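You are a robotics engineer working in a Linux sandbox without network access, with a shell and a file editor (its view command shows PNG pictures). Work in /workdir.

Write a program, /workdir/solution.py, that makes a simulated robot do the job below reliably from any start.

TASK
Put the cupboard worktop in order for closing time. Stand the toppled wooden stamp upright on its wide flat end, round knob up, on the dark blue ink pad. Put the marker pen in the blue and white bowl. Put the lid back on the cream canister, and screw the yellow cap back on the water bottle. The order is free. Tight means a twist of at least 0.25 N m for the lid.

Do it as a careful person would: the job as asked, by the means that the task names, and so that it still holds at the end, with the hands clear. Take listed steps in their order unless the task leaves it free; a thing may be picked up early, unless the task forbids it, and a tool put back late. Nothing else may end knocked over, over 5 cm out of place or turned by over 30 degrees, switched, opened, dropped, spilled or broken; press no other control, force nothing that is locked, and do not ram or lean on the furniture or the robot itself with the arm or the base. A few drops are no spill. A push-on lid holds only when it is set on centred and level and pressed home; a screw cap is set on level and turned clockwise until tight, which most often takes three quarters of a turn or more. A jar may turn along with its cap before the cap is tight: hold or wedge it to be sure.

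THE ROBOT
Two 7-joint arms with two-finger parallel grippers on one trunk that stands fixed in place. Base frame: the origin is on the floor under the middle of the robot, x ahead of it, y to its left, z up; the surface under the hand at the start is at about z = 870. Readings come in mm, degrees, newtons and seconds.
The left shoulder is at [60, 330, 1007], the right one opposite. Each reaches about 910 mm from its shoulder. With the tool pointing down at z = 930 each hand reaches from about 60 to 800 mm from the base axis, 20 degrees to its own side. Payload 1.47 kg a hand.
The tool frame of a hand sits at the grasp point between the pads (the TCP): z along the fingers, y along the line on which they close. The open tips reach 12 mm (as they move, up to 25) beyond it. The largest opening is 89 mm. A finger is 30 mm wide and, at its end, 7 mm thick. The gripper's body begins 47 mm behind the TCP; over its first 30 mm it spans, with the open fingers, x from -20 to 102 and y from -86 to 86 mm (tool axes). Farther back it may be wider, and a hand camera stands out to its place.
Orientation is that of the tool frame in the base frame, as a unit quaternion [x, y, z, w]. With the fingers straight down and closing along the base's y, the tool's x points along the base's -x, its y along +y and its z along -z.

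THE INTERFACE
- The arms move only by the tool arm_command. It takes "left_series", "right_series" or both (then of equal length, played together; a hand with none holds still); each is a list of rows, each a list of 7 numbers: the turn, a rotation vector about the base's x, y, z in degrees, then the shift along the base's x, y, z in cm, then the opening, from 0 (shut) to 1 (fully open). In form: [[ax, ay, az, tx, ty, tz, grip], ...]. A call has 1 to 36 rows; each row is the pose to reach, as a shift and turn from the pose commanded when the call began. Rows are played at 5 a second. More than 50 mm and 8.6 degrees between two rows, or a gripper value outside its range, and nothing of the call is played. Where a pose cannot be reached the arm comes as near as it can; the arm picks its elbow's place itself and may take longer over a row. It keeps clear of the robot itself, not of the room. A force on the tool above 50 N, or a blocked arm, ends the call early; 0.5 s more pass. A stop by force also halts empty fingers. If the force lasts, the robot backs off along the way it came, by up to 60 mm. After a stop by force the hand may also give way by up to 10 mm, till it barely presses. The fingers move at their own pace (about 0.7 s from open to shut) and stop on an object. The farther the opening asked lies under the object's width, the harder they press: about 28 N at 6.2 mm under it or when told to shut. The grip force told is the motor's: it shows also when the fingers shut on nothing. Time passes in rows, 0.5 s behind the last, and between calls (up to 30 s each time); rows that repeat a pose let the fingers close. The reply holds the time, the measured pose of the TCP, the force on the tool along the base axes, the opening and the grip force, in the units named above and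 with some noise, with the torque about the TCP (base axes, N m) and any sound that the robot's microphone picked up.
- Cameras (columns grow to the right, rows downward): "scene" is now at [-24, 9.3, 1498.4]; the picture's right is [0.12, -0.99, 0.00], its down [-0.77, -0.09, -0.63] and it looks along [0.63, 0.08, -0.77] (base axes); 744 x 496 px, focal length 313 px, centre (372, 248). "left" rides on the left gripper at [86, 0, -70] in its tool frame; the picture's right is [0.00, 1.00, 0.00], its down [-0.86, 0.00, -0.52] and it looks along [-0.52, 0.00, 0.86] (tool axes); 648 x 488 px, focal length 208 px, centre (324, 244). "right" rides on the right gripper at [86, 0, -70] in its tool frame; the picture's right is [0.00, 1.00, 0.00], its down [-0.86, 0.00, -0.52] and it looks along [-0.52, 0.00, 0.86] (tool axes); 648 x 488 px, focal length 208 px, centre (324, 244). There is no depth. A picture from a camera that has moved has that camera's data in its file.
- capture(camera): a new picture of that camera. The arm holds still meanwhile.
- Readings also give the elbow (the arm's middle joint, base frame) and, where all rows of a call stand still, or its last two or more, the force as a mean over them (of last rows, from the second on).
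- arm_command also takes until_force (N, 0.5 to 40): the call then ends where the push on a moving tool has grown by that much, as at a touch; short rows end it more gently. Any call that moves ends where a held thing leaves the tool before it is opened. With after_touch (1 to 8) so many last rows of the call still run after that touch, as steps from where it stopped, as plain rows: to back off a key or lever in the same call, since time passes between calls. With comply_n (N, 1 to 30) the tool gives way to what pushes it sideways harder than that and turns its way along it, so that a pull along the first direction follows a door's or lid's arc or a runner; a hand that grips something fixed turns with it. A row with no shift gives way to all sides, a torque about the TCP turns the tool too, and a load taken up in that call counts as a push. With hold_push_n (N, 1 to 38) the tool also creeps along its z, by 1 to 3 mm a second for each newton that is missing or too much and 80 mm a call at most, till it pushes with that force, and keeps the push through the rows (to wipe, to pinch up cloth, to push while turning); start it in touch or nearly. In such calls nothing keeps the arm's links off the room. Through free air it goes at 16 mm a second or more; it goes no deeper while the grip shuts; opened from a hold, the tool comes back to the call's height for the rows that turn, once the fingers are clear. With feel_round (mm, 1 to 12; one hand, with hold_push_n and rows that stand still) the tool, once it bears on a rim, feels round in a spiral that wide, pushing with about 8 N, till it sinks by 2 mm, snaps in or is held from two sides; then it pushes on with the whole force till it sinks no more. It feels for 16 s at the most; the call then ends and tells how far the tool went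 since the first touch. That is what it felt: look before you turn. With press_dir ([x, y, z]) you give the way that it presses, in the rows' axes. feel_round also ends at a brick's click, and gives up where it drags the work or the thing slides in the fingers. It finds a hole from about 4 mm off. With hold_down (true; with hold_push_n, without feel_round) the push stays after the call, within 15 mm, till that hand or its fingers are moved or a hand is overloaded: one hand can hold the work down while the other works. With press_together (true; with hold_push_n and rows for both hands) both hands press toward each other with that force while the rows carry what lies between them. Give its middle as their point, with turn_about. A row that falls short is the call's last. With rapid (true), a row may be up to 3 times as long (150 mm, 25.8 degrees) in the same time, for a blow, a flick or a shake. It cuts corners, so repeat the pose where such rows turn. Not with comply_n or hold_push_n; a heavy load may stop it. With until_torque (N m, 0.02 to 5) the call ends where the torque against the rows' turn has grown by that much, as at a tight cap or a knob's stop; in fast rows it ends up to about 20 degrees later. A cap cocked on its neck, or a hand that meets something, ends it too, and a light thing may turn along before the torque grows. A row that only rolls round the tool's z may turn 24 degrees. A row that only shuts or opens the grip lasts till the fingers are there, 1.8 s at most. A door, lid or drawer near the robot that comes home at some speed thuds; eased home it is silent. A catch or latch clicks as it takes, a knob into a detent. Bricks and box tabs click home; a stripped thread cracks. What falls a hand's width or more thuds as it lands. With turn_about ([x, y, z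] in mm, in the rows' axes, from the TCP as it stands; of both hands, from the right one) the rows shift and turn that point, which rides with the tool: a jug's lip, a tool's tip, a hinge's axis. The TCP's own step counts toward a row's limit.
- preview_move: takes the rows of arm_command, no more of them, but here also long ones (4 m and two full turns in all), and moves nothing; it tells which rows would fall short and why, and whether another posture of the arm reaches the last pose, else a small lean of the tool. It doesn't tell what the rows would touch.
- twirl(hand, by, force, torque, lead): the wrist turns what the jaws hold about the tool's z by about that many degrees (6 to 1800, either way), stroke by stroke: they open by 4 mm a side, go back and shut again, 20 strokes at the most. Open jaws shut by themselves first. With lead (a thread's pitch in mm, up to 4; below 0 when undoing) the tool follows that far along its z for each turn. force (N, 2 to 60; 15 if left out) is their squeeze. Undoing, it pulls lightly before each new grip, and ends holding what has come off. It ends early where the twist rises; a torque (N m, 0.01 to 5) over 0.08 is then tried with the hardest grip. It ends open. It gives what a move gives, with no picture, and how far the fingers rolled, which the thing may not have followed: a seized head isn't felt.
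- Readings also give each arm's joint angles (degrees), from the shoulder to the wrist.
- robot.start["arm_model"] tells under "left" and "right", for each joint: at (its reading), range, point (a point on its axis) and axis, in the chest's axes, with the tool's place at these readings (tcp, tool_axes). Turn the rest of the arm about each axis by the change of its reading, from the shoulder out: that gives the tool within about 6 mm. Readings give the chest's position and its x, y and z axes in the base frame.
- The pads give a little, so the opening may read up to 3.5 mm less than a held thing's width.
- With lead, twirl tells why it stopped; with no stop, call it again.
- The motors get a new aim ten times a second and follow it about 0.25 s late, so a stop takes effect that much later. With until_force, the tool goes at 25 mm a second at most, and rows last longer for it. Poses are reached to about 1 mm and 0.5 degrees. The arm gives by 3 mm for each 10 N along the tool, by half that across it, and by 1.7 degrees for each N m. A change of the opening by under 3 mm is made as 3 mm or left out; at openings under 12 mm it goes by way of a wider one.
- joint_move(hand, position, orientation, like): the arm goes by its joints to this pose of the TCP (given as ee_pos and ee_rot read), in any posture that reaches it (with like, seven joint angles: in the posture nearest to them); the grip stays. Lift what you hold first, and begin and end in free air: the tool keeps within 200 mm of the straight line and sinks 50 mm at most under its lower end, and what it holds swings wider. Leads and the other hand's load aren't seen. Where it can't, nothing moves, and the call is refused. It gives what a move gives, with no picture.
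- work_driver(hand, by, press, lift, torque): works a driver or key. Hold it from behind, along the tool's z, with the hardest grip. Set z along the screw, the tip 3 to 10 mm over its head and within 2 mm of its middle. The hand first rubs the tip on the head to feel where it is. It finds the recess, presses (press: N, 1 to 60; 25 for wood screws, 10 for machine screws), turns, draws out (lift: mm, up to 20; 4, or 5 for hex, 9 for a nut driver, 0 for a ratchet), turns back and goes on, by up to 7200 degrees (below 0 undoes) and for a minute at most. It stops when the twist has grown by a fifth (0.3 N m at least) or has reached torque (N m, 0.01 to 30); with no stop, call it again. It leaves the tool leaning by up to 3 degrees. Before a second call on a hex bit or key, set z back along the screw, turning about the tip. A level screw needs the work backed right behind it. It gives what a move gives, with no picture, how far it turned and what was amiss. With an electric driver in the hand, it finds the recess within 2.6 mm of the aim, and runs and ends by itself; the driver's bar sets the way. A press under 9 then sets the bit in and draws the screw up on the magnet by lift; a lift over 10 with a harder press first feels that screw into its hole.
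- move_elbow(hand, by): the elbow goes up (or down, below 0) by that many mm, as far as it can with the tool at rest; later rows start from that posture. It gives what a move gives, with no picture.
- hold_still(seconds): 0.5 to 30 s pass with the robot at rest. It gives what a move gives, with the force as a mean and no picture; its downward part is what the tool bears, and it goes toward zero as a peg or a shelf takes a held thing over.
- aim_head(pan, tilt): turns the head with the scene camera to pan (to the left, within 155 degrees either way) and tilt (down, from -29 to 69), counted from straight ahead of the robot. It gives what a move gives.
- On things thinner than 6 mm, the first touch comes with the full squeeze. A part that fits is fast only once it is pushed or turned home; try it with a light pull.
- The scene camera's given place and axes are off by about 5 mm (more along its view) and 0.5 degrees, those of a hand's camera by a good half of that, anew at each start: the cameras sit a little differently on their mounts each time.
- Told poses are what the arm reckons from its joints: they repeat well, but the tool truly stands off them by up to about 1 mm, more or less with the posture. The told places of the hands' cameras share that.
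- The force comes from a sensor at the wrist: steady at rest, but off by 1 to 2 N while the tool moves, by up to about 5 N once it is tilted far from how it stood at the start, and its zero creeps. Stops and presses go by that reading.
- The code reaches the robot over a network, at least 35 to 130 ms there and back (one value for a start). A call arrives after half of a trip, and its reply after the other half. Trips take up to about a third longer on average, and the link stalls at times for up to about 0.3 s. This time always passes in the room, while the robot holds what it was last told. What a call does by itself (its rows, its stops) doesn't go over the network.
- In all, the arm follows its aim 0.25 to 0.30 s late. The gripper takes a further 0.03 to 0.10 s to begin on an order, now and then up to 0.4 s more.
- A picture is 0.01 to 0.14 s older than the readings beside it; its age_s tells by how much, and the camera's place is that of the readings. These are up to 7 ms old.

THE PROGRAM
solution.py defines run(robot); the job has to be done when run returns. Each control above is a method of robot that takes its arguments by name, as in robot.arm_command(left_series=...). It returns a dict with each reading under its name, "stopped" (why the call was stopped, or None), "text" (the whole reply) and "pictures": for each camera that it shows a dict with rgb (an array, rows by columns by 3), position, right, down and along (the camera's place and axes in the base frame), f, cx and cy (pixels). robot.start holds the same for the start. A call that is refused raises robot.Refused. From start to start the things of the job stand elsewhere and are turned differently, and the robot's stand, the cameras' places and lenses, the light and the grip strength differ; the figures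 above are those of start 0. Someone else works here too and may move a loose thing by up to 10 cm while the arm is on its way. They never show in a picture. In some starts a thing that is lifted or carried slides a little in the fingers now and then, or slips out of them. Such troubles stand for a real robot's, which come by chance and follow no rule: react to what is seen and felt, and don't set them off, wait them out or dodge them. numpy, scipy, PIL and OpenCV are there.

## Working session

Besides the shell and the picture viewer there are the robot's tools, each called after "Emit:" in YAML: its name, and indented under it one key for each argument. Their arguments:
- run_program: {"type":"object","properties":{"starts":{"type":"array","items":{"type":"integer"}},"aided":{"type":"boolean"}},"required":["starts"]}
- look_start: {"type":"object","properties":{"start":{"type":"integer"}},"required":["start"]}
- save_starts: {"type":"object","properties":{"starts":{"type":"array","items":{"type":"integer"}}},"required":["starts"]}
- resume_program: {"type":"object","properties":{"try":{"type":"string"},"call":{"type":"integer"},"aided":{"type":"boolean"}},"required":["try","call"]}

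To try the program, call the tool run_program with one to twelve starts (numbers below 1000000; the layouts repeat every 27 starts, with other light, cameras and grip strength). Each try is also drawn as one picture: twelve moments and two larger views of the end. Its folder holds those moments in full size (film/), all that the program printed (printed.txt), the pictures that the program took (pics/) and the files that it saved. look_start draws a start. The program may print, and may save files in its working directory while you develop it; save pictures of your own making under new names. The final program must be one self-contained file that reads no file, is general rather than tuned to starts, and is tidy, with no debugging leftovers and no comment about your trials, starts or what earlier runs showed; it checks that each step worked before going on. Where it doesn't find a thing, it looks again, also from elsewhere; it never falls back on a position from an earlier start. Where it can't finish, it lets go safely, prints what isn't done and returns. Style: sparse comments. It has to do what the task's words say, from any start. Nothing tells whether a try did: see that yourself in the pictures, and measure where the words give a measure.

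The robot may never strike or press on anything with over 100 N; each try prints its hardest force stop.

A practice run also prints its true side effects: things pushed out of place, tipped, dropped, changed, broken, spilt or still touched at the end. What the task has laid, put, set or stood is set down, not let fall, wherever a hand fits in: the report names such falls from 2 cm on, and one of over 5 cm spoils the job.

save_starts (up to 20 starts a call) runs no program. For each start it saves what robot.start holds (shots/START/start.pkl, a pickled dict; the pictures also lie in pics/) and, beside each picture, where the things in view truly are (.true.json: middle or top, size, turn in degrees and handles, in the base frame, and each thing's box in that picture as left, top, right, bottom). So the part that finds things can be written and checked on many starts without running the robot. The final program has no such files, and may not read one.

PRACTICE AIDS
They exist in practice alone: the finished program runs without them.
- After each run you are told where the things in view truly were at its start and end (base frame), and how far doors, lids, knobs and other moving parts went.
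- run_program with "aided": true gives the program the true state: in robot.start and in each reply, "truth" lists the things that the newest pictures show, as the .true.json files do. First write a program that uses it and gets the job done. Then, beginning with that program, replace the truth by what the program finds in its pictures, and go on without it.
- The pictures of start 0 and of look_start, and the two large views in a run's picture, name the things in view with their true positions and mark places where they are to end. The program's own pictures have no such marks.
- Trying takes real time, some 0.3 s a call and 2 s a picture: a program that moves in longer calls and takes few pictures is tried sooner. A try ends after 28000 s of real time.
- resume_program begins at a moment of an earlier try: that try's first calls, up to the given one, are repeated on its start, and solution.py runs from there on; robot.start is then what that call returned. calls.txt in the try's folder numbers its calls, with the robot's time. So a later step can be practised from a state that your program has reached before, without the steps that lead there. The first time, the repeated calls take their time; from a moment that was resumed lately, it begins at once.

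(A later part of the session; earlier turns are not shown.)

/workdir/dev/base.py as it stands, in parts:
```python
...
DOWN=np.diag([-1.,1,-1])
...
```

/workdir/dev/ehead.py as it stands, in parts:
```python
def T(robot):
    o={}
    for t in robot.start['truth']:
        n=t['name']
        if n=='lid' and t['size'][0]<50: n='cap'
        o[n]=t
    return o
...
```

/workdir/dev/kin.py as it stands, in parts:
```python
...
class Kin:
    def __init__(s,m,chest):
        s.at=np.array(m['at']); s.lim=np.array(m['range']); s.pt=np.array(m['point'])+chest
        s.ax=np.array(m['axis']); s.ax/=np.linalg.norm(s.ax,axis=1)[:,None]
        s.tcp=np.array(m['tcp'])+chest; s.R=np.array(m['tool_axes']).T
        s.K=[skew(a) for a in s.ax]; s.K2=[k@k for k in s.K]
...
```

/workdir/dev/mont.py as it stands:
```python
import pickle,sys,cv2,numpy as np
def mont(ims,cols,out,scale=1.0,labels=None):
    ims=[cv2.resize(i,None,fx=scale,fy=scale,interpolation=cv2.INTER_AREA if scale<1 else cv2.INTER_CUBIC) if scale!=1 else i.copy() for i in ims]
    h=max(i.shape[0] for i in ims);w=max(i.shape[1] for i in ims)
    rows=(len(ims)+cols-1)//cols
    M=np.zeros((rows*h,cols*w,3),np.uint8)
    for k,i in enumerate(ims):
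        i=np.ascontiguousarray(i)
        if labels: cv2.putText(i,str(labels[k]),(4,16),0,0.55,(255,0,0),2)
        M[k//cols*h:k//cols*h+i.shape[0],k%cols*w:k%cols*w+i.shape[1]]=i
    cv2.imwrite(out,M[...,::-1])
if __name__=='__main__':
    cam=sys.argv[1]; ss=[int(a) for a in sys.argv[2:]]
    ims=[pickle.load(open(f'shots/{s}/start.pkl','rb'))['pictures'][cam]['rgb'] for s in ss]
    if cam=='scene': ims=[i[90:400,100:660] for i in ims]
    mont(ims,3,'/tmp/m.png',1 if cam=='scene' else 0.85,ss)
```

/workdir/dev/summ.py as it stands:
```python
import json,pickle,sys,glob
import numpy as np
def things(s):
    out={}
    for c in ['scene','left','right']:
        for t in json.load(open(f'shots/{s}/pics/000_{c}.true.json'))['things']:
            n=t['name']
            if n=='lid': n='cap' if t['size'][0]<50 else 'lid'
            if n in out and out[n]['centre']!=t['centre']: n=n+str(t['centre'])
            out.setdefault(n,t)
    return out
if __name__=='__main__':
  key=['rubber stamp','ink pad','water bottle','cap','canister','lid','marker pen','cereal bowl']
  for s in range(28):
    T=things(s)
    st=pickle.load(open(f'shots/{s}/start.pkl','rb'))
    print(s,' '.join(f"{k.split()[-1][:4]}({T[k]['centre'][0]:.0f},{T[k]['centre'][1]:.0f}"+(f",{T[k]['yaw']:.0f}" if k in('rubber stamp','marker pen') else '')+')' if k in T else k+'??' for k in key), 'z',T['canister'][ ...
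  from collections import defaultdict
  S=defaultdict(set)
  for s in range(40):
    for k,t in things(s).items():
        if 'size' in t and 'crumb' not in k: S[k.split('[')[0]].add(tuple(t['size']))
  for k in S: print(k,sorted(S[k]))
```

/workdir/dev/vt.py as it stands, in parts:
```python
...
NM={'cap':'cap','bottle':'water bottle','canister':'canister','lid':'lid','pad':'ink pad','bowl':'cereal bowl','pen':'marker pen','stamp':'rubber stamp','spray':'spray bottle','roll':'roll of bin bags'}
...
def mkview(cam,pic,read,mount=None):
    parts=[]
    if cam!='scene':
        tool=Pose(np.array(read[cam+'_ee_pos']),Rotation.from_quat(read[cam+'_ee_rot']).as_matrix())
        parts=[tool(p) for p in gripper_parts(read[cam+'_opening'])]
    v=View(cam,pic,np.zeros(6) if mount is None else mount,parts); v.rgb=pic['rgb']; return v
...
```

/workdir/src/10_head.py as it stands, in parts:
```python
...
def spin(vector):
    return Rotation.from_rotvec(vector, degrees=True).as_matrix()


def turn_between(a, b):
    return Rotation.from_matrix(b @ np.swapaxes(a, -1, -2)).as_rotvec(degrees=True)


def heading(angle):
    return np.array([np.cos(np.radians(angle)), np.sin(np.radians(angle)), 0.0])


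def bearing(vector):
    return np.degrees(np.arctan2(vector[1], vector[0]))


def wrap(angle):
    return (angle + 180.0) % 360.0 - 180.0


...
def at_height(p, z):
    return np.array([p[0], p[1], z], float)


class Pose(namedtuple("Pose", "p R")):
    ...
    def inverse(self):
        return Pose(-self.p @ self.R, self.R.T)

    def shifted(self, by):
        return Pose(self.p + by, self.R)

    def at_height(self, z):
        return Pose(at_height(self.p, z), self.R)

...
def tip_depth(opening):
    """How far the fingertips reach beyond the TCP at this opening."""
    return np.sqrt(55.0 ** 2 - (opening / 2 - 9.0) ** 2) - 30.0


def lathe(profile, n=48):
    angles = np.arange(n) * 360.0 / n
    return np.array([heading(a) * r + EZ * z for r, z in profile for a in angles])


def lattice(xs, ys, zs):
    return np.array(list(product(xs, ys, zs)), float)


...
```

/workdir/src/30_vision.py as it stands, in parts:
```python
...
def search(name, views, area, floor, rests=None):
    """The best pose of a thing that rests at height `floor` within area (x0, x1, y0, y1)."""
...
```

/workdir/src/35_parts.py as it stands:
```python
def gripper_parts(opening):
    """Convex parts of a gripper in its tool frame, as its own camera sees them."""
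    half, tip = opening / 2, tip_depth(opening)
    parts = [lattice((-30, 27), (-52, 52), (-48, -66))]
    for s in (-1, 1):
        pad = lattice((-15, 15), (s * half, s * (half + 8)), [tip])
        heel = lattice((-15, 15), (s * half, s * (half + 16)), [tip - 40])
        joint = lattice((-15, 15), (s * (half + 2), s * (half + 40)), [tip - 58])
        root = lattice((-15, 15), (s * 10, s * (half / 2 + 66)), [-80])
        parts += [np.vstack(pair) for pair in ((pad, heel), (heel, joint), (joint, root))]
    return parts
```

```bash
cd /workdir; rm src/35_parts.py; cat > src/40_arm.py <<'E'
# ---------------------------------------------------------------- the robot's body

def gripper_parts(opening):
    """Convex parts of a gripper in its tool frame, as its own camera sees them."""
    half, tip = opening / 2, tip_depth(opening)
    parts = [lattice((-30, 27), (-52, 52), (-48, -66))]
    for s in (-1, 1):
        pad = lattice((-15, 15), (s * half, s * (half + 8)), [tip])
        heel = lattice((-15, 15), (s * half, s * (half + 16)), [tip - 40])
        joint = lattice((-15, 15), (s * (half + 2), s * (half + 40)), [tip - 58])
        root = lattice((-15, 15), (s * 10, s * (half / 2 + 66)), [-80])
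        parts += [np.vstack(pair) for pair in ((pad, heel), (heel, joint), (joint, root))]
    return parts


def finger_corners(opening):
    half = opening / 2 + 7
    return lattice((-15, 15), (-half, half), [tip_depth(opening)])


def gripper_balls(opening):
    """Balls (x, y, z, radius) in the tool frame that cover a gripper; the fingertips come first."""
    half, tip = opening / 2, tip_depth(opening)
    rows = [(x, s * (half + 3.5), tip - 5, 5) for s in (-1, 1) for x in (-10, 0, 10)]
    for s in (-1, 1):
        rows += [(-7, s * (half + 6), tip - 19, 9), (7, s * (half + 6), tip - 19, 9),
                 (0, s * (half + 9), tip - 38, 16), (0, s * (half + 26), tip - 60, 16),
                 (0, s * (half / 2 + 48), -76, 17), (0, s * 25, -72, 26), (0, s * 17, -106, 38)]
    rows += [(86, 0, -70, 24), (62, 0, -100, 18), (0, 0, -150, 43), (0, 0, -195, 46), (0, 0, -242, 48)]
    return np.array(rows, float)


def solid_distance(solid, points):
    if solid[0] == "box":
        return np.linalg.norm(np.maximum(np.maximum(solid[1] - points, points - solid[2]), 0), axis=-1)
    out, up = np.hypot(points[..., 0], points[..., 1]), points[..., 2]
    if solid[0] == "post":
        return np.hypot(np.maximum(out - solid[1], 0), np.maximum(np.maximum(solid[2] - up, up - solid[3]), 0))
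    gaps = []
    for (r0, z0), (r1, z1) in zip(solid[1][:-1], solid[1][1:]):
        t = np.clip(((out - r0) * (r1 - r0) + (up - z0) * (z1 - z0)) / ((r1 - r0) ** 2 + (z1 - z0) ** 2), 0, 1)
        gaps.append(np.hypot(out - r0 - t * (r1 - r0), up - z0 - t * (z1 - z0)))
    return np.min(gaps, 0)


def cover(name):
    """Balls that cover a thing while it is carried."""
    if name == "lid":
        return np.c_[lathe([(40, 14)], 8), np.full(8, 19.0)]
    if name == "pen":
        return np.c_[lattice(np.linspace(-59, 59, 8), [0], [0]), np.full(8, 10.0)]
    if name == "stamp":
        return np.array([(-17, 0, 12, 19), (17, 0, 12, 19), (0, 0, 61, 16)], float)
    return np.array([(0, 0, 10, CAP_R)])


class Room:
    """What an arm has to keep clear of."""

    def __init__(self, things, wall, balls):
        self.things, self.wall, self.balls = things, wall, balls

    def gap(self, points, radii, skip=()):
        gap = np.minimum(self.wall - points[..., 0], 740 - np.abs(points[..., 1]))
        gap = np.minimum(gap, np.hypot(points[..., 0] + 70, points[..., 1]) - 90)
        for name, pose in self.things.items():
            near = np.linalg.norm(points - pose.p, axis=-1) < 400
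            if name not in skip and near.any():
                local = pose.inverse()(points[near])
                gap[near] = np.min([gap[near]] + [solid_distance(s, local) for s in KINDS[name].solids], 0)
        flat, centres = points.reshape(-1, 3), self.balls[:, :3]
        squares = (flat ** 2).sum(1)[:, None] + (centres ** 2).sum(1) - 2 * flat @ centres.T
        others = (np.sqrt(np.maximum(squares, 0)) - self.balls[:, 3]).min(1).reshape(gap.shape)
        return np.minimum(gap, others - 8) - radii


class Arm:
    """Kinematics of one arm, for many postures at once."""

    def __init__(self, model, chest):
        self.home, self.limits = np.array(model["at"]), np.array(model["range"])
        self.points = chest(model["point"])
        self.axes = np.array(model["axis"]) @ chest.R.T
        self.axes /= np.linalg.norm(self.axes, axis=1, keepdims=True)
        self.tool = Pose(chest(model["tcp"]),
                         Rotation.from_matrix(chest.R @ np.array(model["tool_axes"]).T).as_matrix())
        self.cross = np.array([np.cross(axis, np.eye(3)).T for axis in self.axes])

    def chain(self, q):
        angles = np.radians(q - self.home)[..., None, None]
        turns = np.eye(3) + np.sin(angles) * self.cross + (1 - np.cos(angles)) * (self.cross @ self.cross)
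        R, shift, points, axes = np.eye(3), np.zeros((len(q), 3)), [], []
        for i in range(7):
            points.append(R @ self.points[i] + shift)
            R = R @ turns[:, i]
            axes.append(R @ self.axes[i])
            shift = points[-1] - R @ self.points[i]
        return R @ self.tool.p + shift, R @ self.tool.R, np.stack(points, 1), np.stack(axes, 1)

    def step(self, q, p, R, damping=4.0):
        """The smallest change of the joints toward a pose, as the controller makes it."""
        tcp, now, points, axes = self.chain(q)
        jacobian = np.concatenate([np.cross(axes, tcp[:, None] - points), 200 * axes], 2)
        error = np.c_[p - tcp, 200 * np.radians(turn_between(now, R))]
        square = np.swapaxes(jacobian, 1, 2) @ jacobian + damping * np.eye(6)
        return np.degrees(jacobian @ np.linalg.solve(square, error[..., None]))[..., 0], np.linalg.norm(error, axis=1)

    def postures(self, p, R, rng):
        """A posture for each pose, from scattered elbow-up guesses."""
        ahead = bearing((p - self.points[0]).T) * np.sign(self.axes[0, 2])
        q = rng.uniform([-40, -30, -45, 70, -150, 10, -170], [40, 30, 45, 150, 150, 110, 170], (len(p), 7))
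        q[:, 0] += ahead
        for i in range(36):
            change = self.step(q, p, R, 2000.0 if i < 20 else 4.0)[0]
            q += change * np.minimum(1, 25 / (np.abs(change).max(1, keepdims=True) + 1e-9))
            q[:, 4::2] = wrap(q[:, 4::2])
            q[:, :4] = np.clip(q[:, :4], self.limits[:4, 0], self.limits[:4, 1])
        return q

    def reach(self, p, R):
        """How far from the shoulder the wrist has to be at the least."""
        away = p - 247 * R[..., 2] - self.points[0]
        along = np.sum(away * R[..., 2], -1)
        return np.hypot(along, np.sqrt(np.maximum(np.sum(away ** 2, -1) - along ** 2, 0)) - 76)

    @staticmethod
    def links(points, axes):
        """Centres and radii of balls that cover the arm from its shoulder to its wrist."""
        shoulder, elbow, wrist = points[:, 1], points[:, 3], points[:, 4]
        line = axes[:, 4] * np.sum((wrist - elbow) * axes[:, 4], 1, keepdims=True)
        centres = [shoulder + (elbow - shoulder) * t for t in (0.0, 0.35, 0.7, 1.0)]
        centres += [wrist - line * t for t in (0.82, 0.62, 0.42, 0.22)]
        centres += [wrist + axes[:, 5] * d for d in (-30, 30)]
        return np.stack(centres, 1), np.array([80, 75, 72, 72, 56, 52, 52, 54, 48, 48], float)

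    def balls(self, q, opening):
        tcp, R, points, axes = self.chain(np.array([q], float))
        centres, radii = self.links(points, axes)
        hand = gripper_balls(opening)
        base = [(*(self.points[0] - EZ * d), 66) for d in (80, 160)]
        return np.vstack([np.c_[centres[0], radii], np.c_[Pose(tcp[0], R[0])(hand[:, :3]), hand[:, 3]], base])


E
cat > src/45_plan.py <<'E'
# ---------------------------------------------------------------- planning

# A route is a list of tool poses, of which the first is approached from above. A plan leads there:
# `lead` lists the poses on the way and `posture`, if not None, is a move by the joints after its first.
Plan = namedtuple("Plan", "cost hand key lead posture")
Task = namedtuple("Task", "options route opening touch load", defaults=((), None))
HIGH = TOP + 345.0


def stack(routes):
    return np.array([[w.p for w in r] for r in routes]), np.array([[w.R for w in r] for r in routes])


def subdivide(places, turns, size=30.0):
    """The poses along straight legs, for many routes of equal length."""
    yield places[:, 0], turns[:, 0]
    for i in range(places.shape[1] - 1):
        shift, turn = places[:, i + 1] - places[:, i], turn_between(turns[:, i], turns[:, i + 1])
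        count = int(np.ceil(max(np.linalg.norm(shift, axis=1).max() / size,
                                np.linalg.norm(turn, axis=1).max() * 2.5 / size)))
        for t in np.arange(1, count + 1) / max(count, 1):
            yield places[:, i] + shift * t, spin(turn * t) @ turns[:, i]


def hand_gap(room, task, p, R):
    """The room that is left round the gripper and its load; fingertips may come nearer."""
    balls = gripper_balls(task.opening)
    points = p[:, None] + balls[:, :3] @ np.swapaxes(R, 1, 2)
    gap = np.minimum(room.gap(points, balls[:, 3], task.touch), points[..., 2] - balls[:, 3] - TOP + 3)
    gap[:, :6] += 3
    gap = gap.min(1)
    if task.load is not None:
        points = p[:, None] + task.load[:, :3] @ np.swapaxes(R, 1, 2)
        gap = np.minimum(gap, room.gap(points, task.load[:, 3], (*task.touch, "bowl")).min(1) + 3)
    return gap


def body_gap(arm, room, task, q):
    tcp, R, points, axes = arm.chain(q)
    centres, radii = arm.links(points, axes)
    links = np.minimum(room.gap(centres[:, 3:], radii[3:]), centres[:, 3:, 2] - radii[3:] - TOP - 10).min(1)
    hand = tcp[:, None] + np.array([(0, 0, -20), (0, 0, -110), (86, 0, -70), (0, 0, -210)]) @ np.swapaxes(R, 1, 2)
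    own = np.concatenate([centres[:, :3], centres[:, :1] - EZ * 110], 1)
    folded = np.linalg.norm(np.concatenate([hand, centres[:, -2:]], 1)[:, :, None] - own[:, None], axis=3)
    return np.minimum(np.minimum(links - 6, folded.min((1, 2)) - 120), hand_gap(room, task, tcp, R))


def tightness(gap):
    return np.where(gap < 2, np.inf, 60 * np.exp(-np.maximum(gap, 0) / 7))


def rehearse(arm, room, task, q, routes):
    """Follows routes from postures q. Returns the cost of each; infinite where one fails."""
    cost, worst, ease = np.zeros(len(q)), np.full(len(q), 99.0), np.full(len(q), 99.0)
    alive, q = np.arange(len(q)), q.copy()
    for p, R in subdivide(*stack(routes)):
        moved = 0
        for _ in range(3):
            change, error = arm.step(q[alive], p[alive], R[alive])
            q[alive] += change
            moved = moved + change
        gap = body_gap(arm, room, task, q[alive])
        margin = np.minimum(q[alive] - arm.limits[:, 0], arm.limits[:, 1] - q[alive]).min(1)
        worst[alive], ease[alive] = np.minimum(worst[alive], gap), np.minimum(ease[alive], margin)
        cost[alive] += (0.006 * np.abs(moved).sum(1) + 0.02 * np.maximum(np.abs(moved).max(1) - 14, 0) ** 2
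                        + 1.5 * np.exp(-np.maximum(gap, 0) / 12))
        failed = (gap < 2) | (margin < 3) | (error > 1.0)
        cost[alive[failed]] = np.inf
        alive = alive[~failed]
        if not len(alive):
            break
    twisted = 0.05 * np.abs(q[:, 2]) + 0.15 * np.maximum(np.abs(q[:, 1]) - 50, 0)
    return cost + tightness(worst) + 25 * np.exp(-np.maximum(ease, 0) / 9) + twisted


def swing_cost(arm, room, task, start, goals):
    """The cost of going to each posture by the joints."""
    path = start + np.linspace(0, 1, 16)[:, None, None] * (goals - start)
    gap = body_gap(arm, room, task, path.reshape(-1, 7)).reshape(16, -1).min(0)
    tcp = arm.chain(path.reshape(-1, 7))[0].reshape(16, -1, 3)
    stray = np.linalg.norm(tcp - np.linspace(tcp[0], tcp[-1], 16), axis=2).max(0)
    sink = np.minimum(tcp[0, :, 2], tcp[-1, :, 2]) - tcp[..., 2].min(0)
    cost = tightness(gap - 8) + 0.012 * np.abs(goals - start).sum(1)
    return np.where((stray < 170) & (sink < 40), cost, np.inf)


def shortlist(arm, room, task):
    """The options whose routes are in reach and leave room for the hand, the best first."""
    routes = [task.route(key) for _, key in task.options]
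    if not routes:
        return []
    cost = np.array([c for c, _ in task.options], float)
    gap, reach = np.full(len(cost), 99.0), np.zeros(len(cost))
    for p, R in subdivide(*stack(routes), size=20.0):
        gap, reach = np.minimum(gap, hand_gap(room, task, p, R)), np.maximum(reach, arm.reach(p, R))
    rank = cost + tightness(gap) + np.where(reach > 642, np.inf, 0.25 * np.maximum(reach - 590, 0))
    return [(rank[i], cost[i], task.options[i][1], routes[i]) for i in np.argsort(rank) if np.isfinite(rank[i])]


def plan(hand, arm, room, task, q, anywhere=False):
    """The best way to one of a task's routes from posture q, or None.

    With `anywhere` only the route itself is judged, not the way to it.
    """
    rng = np.random.default_rng(0)
    tcp, R = arm.chain(q[None])[:2]
    here = Pose(tcp[0], R[0])
    listed, best = shortlist(arm, room, task), None
    if not anywhere:
        raised, risen = here.at_height(max(here.p[2], HIGH)), q[None].copy()
        for p, R in subdivide(*stack([[here, raised]]), size=10.0):
            risen += arm.step(risen, p, R)[0]
        rise = rehearse(arm, room, task, q[None], [[here.shifted(EZ * 4), raised.shifted(EZ * 4)]])[0]
    for first in range(0, min(len(listed), 240), 24):
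        batch = listed[first:first + 24]
        if best and batch[0][0] > best.cost - 12:
            break
        tries = [item for item in batch for _ in range(10)]
        ways = [[route[0].at_height(max(route[0].p[2], HIGH * (not anywhere))), *route] for *_, route in tries]
        places, turns = stack(ways)
        postures = arm.postures(places[:, 0], turns[:, 0], rng)
        costs = np.array([t[1] for t in tries]) + rehearse(arm, room, task, postures, ways)
        if not anywhere:
            fine = np.isfinite(costs)
            costs += rise / 3 + (4 if task.load is None else 25)
            if fine.any():
                costs[fine] += swing_cost(arm, room, task, risen[0], postures[fine])
        k = np.argmin(costs)
        lead = None if anywhere else [raised, *ways[k][:2]]
        plans = [Plan(costs[k], hand, tries[k][2], lead, postures[k])]
        if not anywhere:
            tries = [(item, lift) for item in batch for lift in (0, 60, 130, 210, 300)]
            ways = []
            for (*_, route), lift in tries:
                level = max(here.p[2], route[0].p[2], min(max(here.p[2], route[0].p[2]) + lift, HIGH + 40))
                ways.append([here, here.at_height(level), route[0].at_height(level), *route])
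            costs = rehearse(arm, room, task, np.tile(q, (len(ways), 1)), ways)
            costs += [item[1] + lift * (0.005 if task.load is None else 0.02) for item, lift in tries]
            k = np.argmin(costs)
            plans.append(Plan(costs[k], hand, tries[k][0][2], ways[k][1:4], None))
        best = min([p for p in plans + [best] if p and np.isfinite(p.cost)], key=lambda p: p.cost, default=None)
    return best


E
```

```text
(no output)
```

```bash
cd /workdir; python3 - <<'E'
s=open('src/45_plan.py').read()
s=s.replace('''Plan = namedtuple("Plan", "cost hand key lead posture")''','''Plan = namedtuple("Plan", "cost hand key lead posture final")''')
s=s.replace('''def rehearse(arm, room, task, q, routes):
    """Follows routes from postures q. Returns the cost of each; infinite where one fails."""''','''def rehearse(arm, room, task, q, routes, grace=0):
    """Follows routes from postures q: the cost of each (infinite if it fails) and its last posture.

    For the first `grace` steps, leaving a tight place is allowed.
    """''')
s=s.replace('''    for p, R in subdivide(*stack(routes)):
        moved = 0''','''    for count, (p, R) in enumerate(subdivide(*stack(routes))):
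        moved = 0''')
s=s.replace('''        worst[alive], ease[alive] = np.min''','''        if count == 0:
            first_gap, first_margin = gap.min(), margin.min()
        if count < grace:
            gap, margin = gap + max(0, 12 - first_gap), margin + max(0, 8 - first_margin)
        worst[alive], ease[alive] = np.min''')
s=s.replace('''25 * np.exp(-np.maximum(ease, 0) / 9) + twisted
''','''25 * np.exp(-np.maximum(ease, 0) / 9) + twisted, q
''')
a=s.index('def plan(')
s=s[:a]+'''def plan(hand, arm, room, task, q=None):
    """The best way from posture q to one of a task's routes, or None; without q, the best route."""
    rng = np.random.default_rng(0)
    listed, best = shortlist(arm, room, task), None
    if q is not None:
        here = Pose(*(part[0] for part in arm.chain(q[None])[:2]))
        raised = here.at_height(max(here.p[2], HIGH))
        rise, risen = rehearse(arm, room, task, q[None], [[here, raised]], 3)
    for first in range(0, min(len(listed), 240), 24):
        batch = listed[first:first + 24]
        if best and batch[0][0] > best.cost - 15:
            break
        tries = [item for item in batch for _ in range(10)]
        ways = [[route[0].at_height(max(route[0].p[2], HIGH)), *route] for *_, route in tries]
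        places, turns = stack(ways)
        postures = arm.postures(places[:, 0], turns[:, 0], rng)
        costs, finals = rehearse(arm, room, task, postures, ways)
        costs += [item[1] for item in tries]
        fine = np.isfinite(costs)
        if q is not None and fine.any():
            costs[fine] += swing_cost(arm, room, task, risen[0], postures[fine])
            costs += rise[0] / 3 + (4 if task.load is None else 25)
        k = np.argmin(costs)
        lead = None if q is None else [raised, *ways[k][:2]]
        plans = [Plan(costs[k], hand, tries[k][2], lead, postures[k], finals[k])]
        if q is not None:
            tries, ways = list(product(batch, (0, 60, 130, 210, 300))), []
            for (*_, route), lift in tries:
                level = max(here.p[2], route[0].p[2])
                level = max(level, min(level + lift, HIGH + 40))
                ways.append([here, here.at_height(level), route[0].at_height(level), *route])
            costs, finals = rehearse(arm, room, task, np.tile(q, (len(ways), 1)), ways, 3)
            costs += [item[1] + lift * (0.005 if task.load is None else 0.02) for item, lift in tries]
            k = np.argmin(costs)
            plans.append(Plan(costs[k], hand, tries[k][0][2], ways[k][1:4], None, finals[k]))
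        best = cheapest(plans + [best])
    return best


def cheapest(plans):
    return min((p for p in plans if p and np.isfinite(p.cost)), key=lambda p: p.cost, default=None)


'''
open('src/45_plan.py','w').write(s)
E
cat > src/48_tasks.py <<'E'
# ---------------------------------------------------------------- routes for the steps

ROUND = range(0, 360, 15)


def pointing_down(yaw):
    return spin(EZ * yaw) @ DOWN


def backed(pose, by):
    return pose.shifted(-by * pose.R[:, 2])


def pinch(point, R, openings, floor):
    """The tool pose that gets the pads as far round `point` as the floor allows, and how far that is."""
    corners = np.vstack([finger_corners(w) for w in openings]) @ R.T
    tip = tip_depth(openings[-1])
    room = point[2] - floor + (corners[:, 2] - tip * R[2, 2]).min()
    side = np.sign(R[2, 0])
    steps = lattice(np.arange(0, 12.1, 0.5), [0], np.arange(-9, 13.1, 0.5))
    spots = steps * [-side, 0, -1] + [0, 0, tip]
    fits = (spots @ R[2] - tip * R[2, 2]) <= room
    bite = np.where(fits, np.minimum(15 - steps[:, 0], steps[:, 2]) - 0.05 * steps[:, 0], -99)
    return Pose(point - R @ spots[np.argmax(bite)], R), bite.max()


def parking(hand):
    def route(yaw):
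        return [Pose(np.array([420, 420 * SIDE[hand], TOP + 400]),
                     spin(EZ * (yaw - 90 * SIDE[hand])) @ spin(EY * -22) @ DOWN)]
    return Task([(abs(yaw) / 5, yaw) for yaw in (0, -15, 15)], route, SPAN)


def circling(hand, middle):
    """Three looks from above, with the hand turned between them."""
    home = np.array([430, 170 * SIDE[hand], TOP])

    def route(key):
        share, yaw, way = key
        spot = at_height(middle + share * (home - middle), HIGH - 15)
        turns = [pointing_down(yaw + way * 100 * i) for i in range(3)]
        return [Pose(spot - 25 * R[:, 0] + EZ * lift, R) for R, lift in zip(turns, (30, 0, 0))]
    return Task([(40 * k[0], k) for k in product((0, 0.4, 0.8), ROUND[::2], (1, -1))], route, SPAN)


def taking_from_above(at, name, height, width, opening):
    """Fingers straight down round a cap or a knob, their tips `height` over the thing's foot."""
    def route(yaw):
        grasp = Pose(at[name].p + EZ * (height + tip_depth(width)), pointing_down(yaw))
        return [grasp.shifted(EZ * 65), grasp]
    return Task([(0, yaw) for yaw in ROUND], route, opening, (name,))


def taking_cap(at):
    return taking_from_above(at, "cap", 2.5, 2 * CAP_R, 54)


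def taking_lid(at):
    return taking_from_above(at, "lid", LID_CROWN + 3, 20, 46)


def holding_bottle(at):
    def route(key):
        way, height = key
        hold = Pose(at["bottle"].p + EZ * height, np.c_[EZ, heading(way - 90), heading(way)])
        return [backed(hold, 85), hold]
    return Task([(abs(k[1] - 112) / 3, k) for k in product(range(-180, 180, 10), (112, 104, 118))],
                route, SPAN, ("bottle",))


def carried(name, grasp):
    balls = cover(name)
    return np.c_[grasp(balls[:, :3]), balls[:, 3]]


def topping(at, name, grasp, vessel, rim, aside):
    """Brings a cap or a lid level over its vessel; `grasp` is its pose in the tool frame."""
    def route(yaw):
        R = pointing_down(yaw)
        seat = Pose(at[vessel].p + EZ * rim - R @ grasp.p, R)
        return [seat.shifted(EZ * 42 - aside * R[:, 0]), seat.shifted(EZ * 12), seat.shifted(-EZ * 10)]
    return Task([(0, yaw) for yaw in ROUND], route, 2 * CAP_R, (vessel,), carried(name, grasp))


def capping(at, grasp):
    return topping(at, "cap", grasp, "bottle", BOTTLE_H, 25)


def lidding(at, grasp):
    return topping(at, "lid", grasp, "canister", CANISTER_H, 60)


def pen_grasp(pen, key):
    along, pitch, roll, flip, opening = key
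    R = pen.R @ spin(EX * roll) @ spin(EY * pitch) @ pointing_down(flip)
    return pinch(pen(EX * along), R, (opening, 2 * PEN_R), pen.p[2] - PEN_R + 2)


def taking_pen(at, opening=40):
    def route(key):
        grasp = pen_grasp(at["pen"], key)[0]
        return [backed(grasp, 70), grasp]
    options = []
    for key in product((0, -22, 22, -44, 44), (0, -15, 15, -30, 30), (0, -7, 7), (0, 180), [opening]):
        bite = pen_grasp(at["pen"], key)[1]
        if bite > 1.5:
            options.append((abs(key[0]) / 5 + abs(key[1]) / 4 + abs(key[2]) + 3 * (7 - bite), key))
    return Task(options, route, opening, ("pen",))


def pen_rest(slope):
    """Where the middle of a sloping pen lies lowest in the bowl: its distance off the axis and its height."""
    line = np.linspace(PEN_R - PEN_HALF, PEN_HALF - PEN_R, 40)[:, None] * spin(EY * -slope)[:, 0]
    spots = lattice(np.arange(0, 34.0), [0], np.arange(45, 85.0))
    clear = solid_distance(("shell", BOWL_INSIDE), spots[:, None] + line).min(1) > PEN_R
    return min(spots[clear], key=lambda spot: spot[2] + 0.1 * spot[0])


def dropping_off_pen(at, grasp):
    rests = {slope: pen_rest(slope) for slope in (8, 20, 30)}
    upright = turn_between(np.eye(3), spin(EX * np.degrees(np.arctan2(-grasp.R[2, 1], -grasp.R[2, 2]))))
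    tool = Pose(np.zeros(3), spin(-upright)) @ grasp.inverse()

    def route(key):
        way, slope, end, roll = key
        frame = Pose(at["bowl"].p, spin(EZ * way))
        pen = frame @ Pose(rests[slope] + EZ * 3, spin(EY * -slope) @ spin(EX * roll) @ spin(EZ * end))
        release = pen @ tool
        return [release.shifted(EZ * 62), release, backed(release, 45).shifted(EZ * 15)]
    keys = product(ROUND, rests, (0, 180), (0, -20, 20, -40, 40))
    return Task([(abs(k[1] - 20) / 3 + abs(k[3]) / 6, k) for k in keys], route, 34, (), carried("pen", grasp))


def stamp_grasp(stamp, key):
    """A hold on the knob, the fingers closing across the handle and leaning toward the foot."""
    tilt, roll, flip = key
    axis = stamp.R[:, 2]
    if stamp.lean < 30:
        R = pointing_down(roll) @ spin(EY * tilt)
        return Pose(stamp(KNOB) - R[:, 2] * (tip_depth(31) - 14), R), 14
    R = spin(EZ * bearing(axis)) @ spin(EX * roll) @ spin(EY * tilt) @ pointing_down(flip)
    return pinch(stamp(KNOB - EZ * 2), R, (52, 31), stamp(KNOB)[2] - 16 + 3)


def taking_stamp(at):
    def route(key):
        grasp = stamp_grasp(at["stamp"], key)[0]
        return [backed(grasp, 65), grasp]
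    if at["stamp"].lean < 30:
        options = [(k[0] / 3, k) for k in product((0, 25), ROUND, [0])]
    else:
        options = [(abs(k[0] - 35) / 3 + abs(k[1]) / 1.5, k)
                   for k in product((10, 18, 26, 34, 42, 50), (0, -10, 10), (0, 180))]
    return Task(options, route, 52, ("stamp",))


def standing_stamp(at, grasp):
    def route(yaw):
        release = at["pad"] @ Pose(EZ * PAD_H, spin(EZ * yaw)) @ grasp.inverse()
        return [release.shifted(EZ * 40), release, backed(release, 55)]
    options = [(8 * abs(np.sin(np.radians(yaw))), yaw) for yaw in range(0, 360, 10)]
    return Task(options, route, 54, ("pad",), carried("stamp", grasp))


E
cat > dev/pt.py <<'E'
from vt import *
import os
def world(s):
    f=f'/tmp/w{s}.pkl'
    st=pickle.load(open(f'/workdir/shots/{s}/start.pkl','rb')); T=things(s); at={}
    if os.path.exists(f): miss=pickle.load(open(f,'rb'))
    else:
        V=[mkview(c,p,st) for c,p in st['pictures'].items()]
        miss={n:tuple(search(n,V,(190,880,-520,460),TOP)) for n in KINDS if NM[n] not in T}; pickle.dump(miss,open(f,'wb'))
    for n in KINDS:
        if n in miss: at[n]=Pose(*miss[n]); continue
        t=T[NM[n]]; R=spin(EZ*t['yaw']); c=np.array(t['centre'])
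        if n=='stamp':
            u=np.array(t['handles'][0])-c; R=spin(EZ*(bearing(u)+90))@spin(EX*90); at[n]=Pose(c-R[:,2]*39,R)
        else: at[n]=Pose(at_height(c,879 if n=='pen' else TOP),R)
    chest=Pose(np.array(st['chest position']),np.array(st['chest axes']).T)
    return st,at,{h:Arm(st['arm_model'][h],chest) for h in HANDS}
def fmt(p): return 'NONE' if p is None else f"{p.hand[0]} {p.cost:.0f} {p.key}"
if __name__=='__main__':
  what=sys.argv[1]
  for s in [int(a) for a in sys.argv[2:]] or range(27):
    st,at,arms=world(s); t0=time.time()
    wall=max(at['bowl'].p[0]+75,at['spray'].p[0]+40,at['lid'].p[0]+56)
    q={h:np.array(st[h+'_joint angles']) for h in HANDS}
    def room(h,skip=(),qo=None): return Room({k:v for k,v in at.items() if k not in skip},wall,arms[OTHER[h]].balls(q[OTHER[h]] if qo is None else qo,SPAN))
    for h in HANDS: q[h]=plan(h,arms[h],room(h),parking(h),q[h]).final
    out=[]
    if what=='cap':
      for h in HANDS:
        b=OTHER[h]; hold=plan(b,arms[b],room(b),holding_bottle(at))
        if hold is None: out.append(f'hold {b} NONE'); continue
        pk=plan(h,arms[h],room(h,qo=hold.final),taking_cap(at)); pk0=plan(h,arms[h],room(h),taking_cap(at))
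        tp=plan(h,arms[h],room(h,('cap',),hold.final),capping(at,Pose(EZ*27,DOWN)))
        out.append(f'hold {fmt(hold)} pick {fmt(pk)} ({fmt(pk0)}) top {fmt(tp)}')
    if what=='lid':
      for h in HANDS:
        out.append(fmt(plan(h,arms[h],room(h),taking_lid(at)))+' / '+fmt(plan(h,arms[h],room(h,('lid',)),lidding(at,Pose(EZ*53,DOWN)))))
    if what in('pen','stamp'):
      for h in HANDS:
        tk=(taking_pen if what=='pen' else taking_stamp)(at); pk=plan(h,arms[h],room(h),tk)
        if pk is None: out.append('NONE'); continue
        g=tk.route(pk.key)[-1].inverse()@at[what]
        pl=(dropping_off_pen if what=='pen' else standing_stamp)(at,g)
        out.append(fmt(pk)+' / '+fmt(plan(h,arms[h],room(h,(what,)),pl)))
    print(s,' | '.join(out),'%.0fs'%(time.time()-t0),flush=True)
E
export OMP_NUM_THREADS=1 OPENBLAS_NUM_THREADS=1; python3 dev/pt.py cap
```

```text
0 hold r 3 (120, 112) pick l 22 315 (l 15 255) top l 2 120 | hold l 5 (-80, 112) pick r 17 270 (r 15 270) top r 2 285 1s
1 hold r 2 (0, 112) pick NONE (NONE) top NONE | hold l 1 (60, 112) pick NONE (r 14 285) top NONE 1s
2 hold r 3 (-90, 112) pick NONE (l 14 0) top NONE | hold l 2 (-100, 112) pick r 18 0 (r 15 195) top r 2 270 1s
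3 hold r 2 (-40, 112) pick NONE (NONE) top NONE | hold l 2 (-10, 112) pick NONE (r 14 165) top NONE 1s
4 hold r 2 (110, 112) pick l 19 270 (l 14 255) top l 2 105 | hold l 2 (70, 112) pick NONE (r 15 255) top NONE 1s
5 hold r 1 (-20, 112) pick NONE (l 14 135) top l 2 165 | hold l 1 (40, 112) pick NONE (r 14 240) top NONE 1s
6 hold r 1 (-40, 112) pick NONE (l 15 255) top NONE | hold l 4 (0, 112) pick NONE (r 15 255) top NONE 1s
7 hold r 2 (0, 112) pick NONE (NONE) top NONE | hold l 1 (30, 112) pick NONE (r 14 255) top NONE 1s
8 hold r 5 (130, 112) pick NONE (l 14 105) top l 2 135 | hold l 3 (-90, 112) pick r 14 90 (r 14 90) top r 2 270 1s
9 hold r 1 (-20, 112) pick NONE (l 14 165) top l 2 165 | hold l 2 (20, 112) pick NONE (r 14 165) top NONE 1s
10 hold r 2 (-20, 112) pick NONE (l 14 135) top l 2 165 | hold l 1 (40, 112) pick NONE (r 14 105) top r 3 210 1s
11 hold r 1 (-40, 112) pick NONE (l 14 15) top NONE | hold l 1 (40, 112) pick NONE (r 14 255) top r 2 225 1s
12 hold r 8 (0, 112) pick NONE (l 14 255) top NONE | hold l 10 (-40, 118) pick NONE (NONE) top NONE 1s
13 hold r 1 (-30, 112) pick NONE (l 14 240) top NONE | hold l 1 (40, 112) pick NONE (r 14 270) top NONE 1s
14 hold r 2 (110, 112) pick l 54 330 (l 15 0) top l 2 105 | hold l 5 (-80, 112) pick NONE (r 14 0) top r 2 270 1s
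15 hold r 2 (130, 112) pick NONE (l 14 165) top l 2 120 | hold l 2 (70, 112) pick NONE (r 14 345) top NONE 1s
16 hold r 2 (-70, 112) pick NONE (l 14 240) top l 2 105 | hold l 4 (-90, 112) pick NONE (r 14 270) top r 2 270 1s
17 hold r 3 (120, 112) pick NONE (NONE) top l 2 120 | hold l 2 (50, 112) pick NONE (r 14 210) top r 2 240 1s
18 hold r 1 (-50, 112) pick NONE (l 14 15) top l 3 120 | hold l 1 (30, 112) pick NONE (r 14 345) top r 3 225 1s
19 hold r 6 (30, 112) pick l 14 120 (l 14 120) top l 2 30 | hold l 3 (50, 112) pick NONE (r 14 165) top NONE 1s
20 hold r 2 (-30, 112) pick NONE (l 14 15) top l 3 150 | hold l 2 (30, 112) pick NONE (r 14 0) top r 3 225 1s
21 hold r 1 (120, 112) pick l 15 0 (l 14 135) top l 2 120 | hold l 2 (60, 112) pick NONE (r 14 135) top NONE 1s
22 hold r 2 (-30, 112) pick NONE (l 14 165) top l 3 150 | hold l 1 (40, 112) pick NONE (r 14 255) top NONE 1s
23 hold r 1 (-50, 112) pick NONE (l 14 255) top NONE | hold l 8 (-90, 118) pick r 15 330 (r 14 270) top NONE 1s
24 hold r 1 (-20, 112) pick NONE (NONE) top NONE | hold l 1 (40, 112) pick NONE (r 14 285) top NONE 1s
25 hold r 2 (80, 112) pick l 14 255 (l 14 195) top NONE | hold l 1 (50, 112) pick NONE (r 14 105) top NONE 1s
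26 hold r 7 (20, 112) pick NONE (l 14 75) top l 2 30 | hold l 5 (-90, 112) pick r 15 90 (r 15 90) top r 2 270 1s
```

```bash
cd /workdir; python3 - <<'E'
s=open('src/48_tasks.py').read()
a=s.index('def holding_bottle'); b=s.index('def carried')
s=s[:a]+'''def holding_bottle(at, way):
    def route(key):
        turn, height = key
        hold = Pose(at["bottle"].p + EZ * height, np.c_[EZ, heading(way + turn - 90), heading(way + turn)])
        return [backed(hold, 85), hold]
    return Task([(abs(k[0]) / 7 + abs(k[1] - 112) / 3, k) for k in product((0, -7, 7), (112, 104, 118))],
                route, SPAN, ("bottle",))


'''+s[b:]
open('src/48_tasks.py','w').write(s)
s=open('dev/pt.py').read()
a=s.index("        b=OTHER[h]; hold"); b=s.index("    if what=='lid'")
s=s[:a]+'''        b=OTHER[h]; o=f'hold {b[0]} pick0 {fmt(plan(h,arms[h],room(h),taking_cap(at)))[:4]}:'
        for way in range(0,141,20):
          hold=plan(b,arms[b],room(b),holding_bottle(at,-SIDE[b]*way))
          if hold is None: continue
          tp=plan(h,arms[h],room(h,('cap',),hold.final),capping(at,Pose(EZ*27,DOWN)))
          if tp is None: continue
          pk=plan(h,arms[h],room(h,qo=hold.final),taking_cap(at))
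          o+=f' {way}:{hold.cost+tp.cost:.0f}'+(f'+{pk.cost:.0f}' if pk else '')
        out.append(o)
'''+s[b:]
open('dev/pt.py','w').write(s)
E
export OMP_NUM_THREADS=1 OPENBLAS_NUM_THREADS=1; python3 dev/pt.py cap > /tmp/o1 & (python3 dev/pt.py lid; python3 dev/pt.py stamp) > /tmp/o2; wait; cat /tmp/o1 /tmp/o2
```

```text
0 hold r pick0 l 15: 0:33 100:9+22 120:5+22 140:43+15 | hold l pick0 r 15: 0:22 20:10 40:22 60:13+32 80:8+17 100:17+15 120:32+15 2s
1 hold r pick0 NONE: | hold l pick0 r 14: 2s
2 hold r pick0 l 14: | hold l pick0 r 15: 20:13 40:7 60:15 80:7 100:4+18 120:39+16 2s
3 hold r pick0 NONE: | hold l pick0 r 14: 1s
4 hold r pick0 l 14: 0:4 20:6 40:13 60:10 80:5 100:4+49 120:5+17 | hold l pick0 r 15: 2s
5 hold r pick0 l 14: 0:5 20:7 40:22 60:22+16 120:5+14 | hold l pick0 r 14: 2s
6 hold r pick0 l 15: | hold l pick0 r 15: 1s
7 hold r pick0 NONE: | hold l pick0 r 14: 1s
8 hold r pick0 l 14: 20:9 40:12 60:13 80:10 120:22 140:6 | hold l pick0 r 14: 0:15 20:20 60:22+14 80:6+14 100:5+14 120:16+14 140:17+14 3s
9 hold r pick0 l 14: 0:4 20:8 80:48+15 100:7+14 120:4+14 | hold l pick0 r 14: 2s
10 hold r pick0 l 14: 0:5 20:9 40:36 100:8+15 120:14+15 | hold l pick0 r 14: 0:7+21 20:11+20 40:33+14 60:26+14 80:21+14 100:7+14 3s
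11 hold r pick0 l 14: | hold l pick0 r 14: 0:5 20:8 40:28 60:14+26 80:16+15 100:18+14 2s
12 hold r pick0 l 14: | hold l pick0 NONE: 1s
13 hold r pick0 l 14: | hold l pick0 r 14: 1s
14 hold r pick0 l 15: 0:15 100:5 120:6+42 140:5+15 | hold l pick0 r 14: 0:16 20:12 40:21 60:9 80:6 100:16 120:15 2s
15 hold r pick0 l 14: 0:17+49 20:6 40:10 60:15 80:10 120:5 140:5 | hold l pick0 r 14: 2s
16 hold r pick0 l 14: 0:31+46 120:7+14 140:4+14 | hold l pick0 r 14: 20:21 40:10 60:15 80:7 100:6 120:7 2s
17 hold r pick0 NONE: 0:26 20:7 40:14 60:13 120:5 140:13 | hold l pick0 r 14: 0:10+14 20:15+14 60:13+14 80:6+14 100:10+14 120:14+14 140:7+14 3s
18 hold r pick0 l 14: 0:6 20:12 40:21 60:24 120:7+14 140:6+14 | hold l pick0 r 14: 0:5 20:8 40:26 60:9 80:8 100:11+14 2s
19 hold r pick0 l 14: 20:9+14 40:10+15 80:42 100:15 120:33 140:55 | hold l pick0 r 14: 2s
20 hold r pick0 l 14: 0:5 20:7 40:19 120:5+14 140:4+14 | hold l pick0 r 14: 0:6 20:10 40:23 60:8 80:6+24 100:10+16 120:17+14 2s
21 hold r pick0 l 14: 0:22 20:7 40:8 60:19 80:55 100:5+29 120:4+15 140:54+15 | hold l pick0 r 14: 2s
22 hold r pick0 l 14: 0:4 20:7 40:19 60:17 120:6+14 140:56+14 | hold l pick0 r 14: 2s
23 hold r pick0 l 14: | hold l pick0 r 14: 1s
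24 hold r pick0 NONE: | hold l pick0 r 14: 1s
25 hold r pick0 l 14: | hold l pick0 r 14: 1s
26 hold r pick0 l 14: 20:9 40:14 60:14 80:18 140:55 | hold l pick0 r 15: 0:24 20:14 60:20+16 80:8+15 100:8+15 120:15+15 140:14+15 3s
0 NONE / l 1 105 | r 1 240 / r 1 210 0s
1 NONE / NONE | NONE / r 1 105 0s
2 NONE / NONE | r 2 135 / r 1 165 0s
3 NONE / NONE | NONE / r 1 180 0s
4 NONE / NONE | NONE / r 1 180 0s
5 NONE / NONE | NONE / r 1 195 0s
6 NONE / l 1 105 | NONE / r 1 135 0s
7 NONE / NONE | NONE / r 1 195 0s
8 NONE / NONE | r 2 315 / r 1 180 0s
9 NONE / NONE | NONE / r 1 180 0s
10 NONE / NONE | r 1 105 / r 1 180 0s
11 NONE / NONE | r 1 300 / r 1 105 0s
12 NONE / l 1 135 | NONE / r 1 195 0s
13 NONE / NONE | NONE / r 1 180 0s
14 NONE / l 1 135 | NONE / r 1 195 0s
15 NONE / NONE | NONE / r 1 195 0s
16 NONE / NONE | NONE / r 1 225 0s
17 NONE / NONE | r 1 165 / r 1 180 0s
18 NONE / NONE | r 1 120 / r 1 180 0s
19 NONE / NONE | NONE / r 1 165 0s
20 NONE / NONE | NONE / r 1 195 0s
21 NONE / NONE | r 1 105 / r 1 180 0s
22 NONE / NONE | r 2 195 / r 1 195 0s
23 NONE / NONE | NONE / r 1 135 0s
24 NONE / NONE | NONE / r 1 180 0s
25 NONE / NONE | NONE / r 1 180 0s
26 NONE / NONE | r 2 135 / r 1 195 0s
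0 l 23 (34, 0, 0) / l 4 180 | r 21 (34, -10, 0) / r 5 180 1s
1 l 44 (18, 10, 0) / NONE | NONE 0s
2 l 46 (34, 10, 0) / l 9 340 | NONE 0s
3 l 17 (34, 0, 0) / l 4 180 | r 11 (34, 0, 180) / r 5 180 1s
4 l 25 (34, 10, 180) / l 8 210 | r 22 (34, 0, 180) / r 8 130 1s
5 l 20 (34, 0, 0) / l 10 30 | r 23 (34, -10, 180) / r 4 20 1s
6 l 19 (34, 0, 0) / l 7 10 | r 14 (34, 0, 180) / r 7 40 1s
7 l 19 (34, 0, 0) / l 6 10 | r 14 (34, 0, 180) / r 1 0 1s
8 l 43 (42, 10, 180) / l 3 0 | r 44 (42, 10, 0) / r 9 80 0s
9 l 20 (50, 0, 0) / l 6 0 | NONE 0s
10 l 23 (34, 0, 0) / l 11 160 | r 12 (34, 0, 180) / r 7 320 1s
11 l 38 (34, 10, 180) / l 6 160 | r 35 (34, 10, 0) / r 8 330 0s
12 l 17 (34, 0, 0) / l 8 190 | r 20 (34, -10, 0) / r 4 0 1s
13 l 17 (34, 0, 0) / l 6 0 | r 11 (34, 0, 180) / r 1 0 1s
14 l 45 (42, 10, 180) / l 4 10 | NONE 0s
15 l 20 (34, 0, 0) / l 7 190 | r 22 (34, -10, 180) / r 4 180 1s
16 l 47 (26, 10, 180) / l 2 180 | NONE 0s
17 l 19 (34, 0, 0) / l 9 20 | r 14 (34, 0, 180) / r 8 200 0s
18 l 19 (34, 0, 0) / l 7 10 | r 14 (34, 0, 180) / r 1 0 1s
19 l 23 (34, 0, 0) / l 10 50 | r 21 (34, -10, 0) / NONE 0s
20 l 17 (34, 0, 0) / l 4 0 | r 20 (34, -10, 0) / r 4 180 1s
21 l 20 (34, 0, 0) / l 8 210 | r 22 (34, -10, 0) / r 9 30 0s
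22 l 24 (18, 0, 0) / NONE | NONE 0s
23 l 45 (42, 10, 0) / l 1 0 | NONE 0s
24 l 17 (34, 0, 0) / l 8 190 | r 12 (34, 0, 180) / r 1 0 1s
25 l 17 (34, 0, 0) / l 10 40 | r 11 (34, 0, 180) / r 4 10 1s
26 l 26 (34, 0, 0) / l 9 200 | r 21 (34, 0, 180) / r 2 180 1s
```

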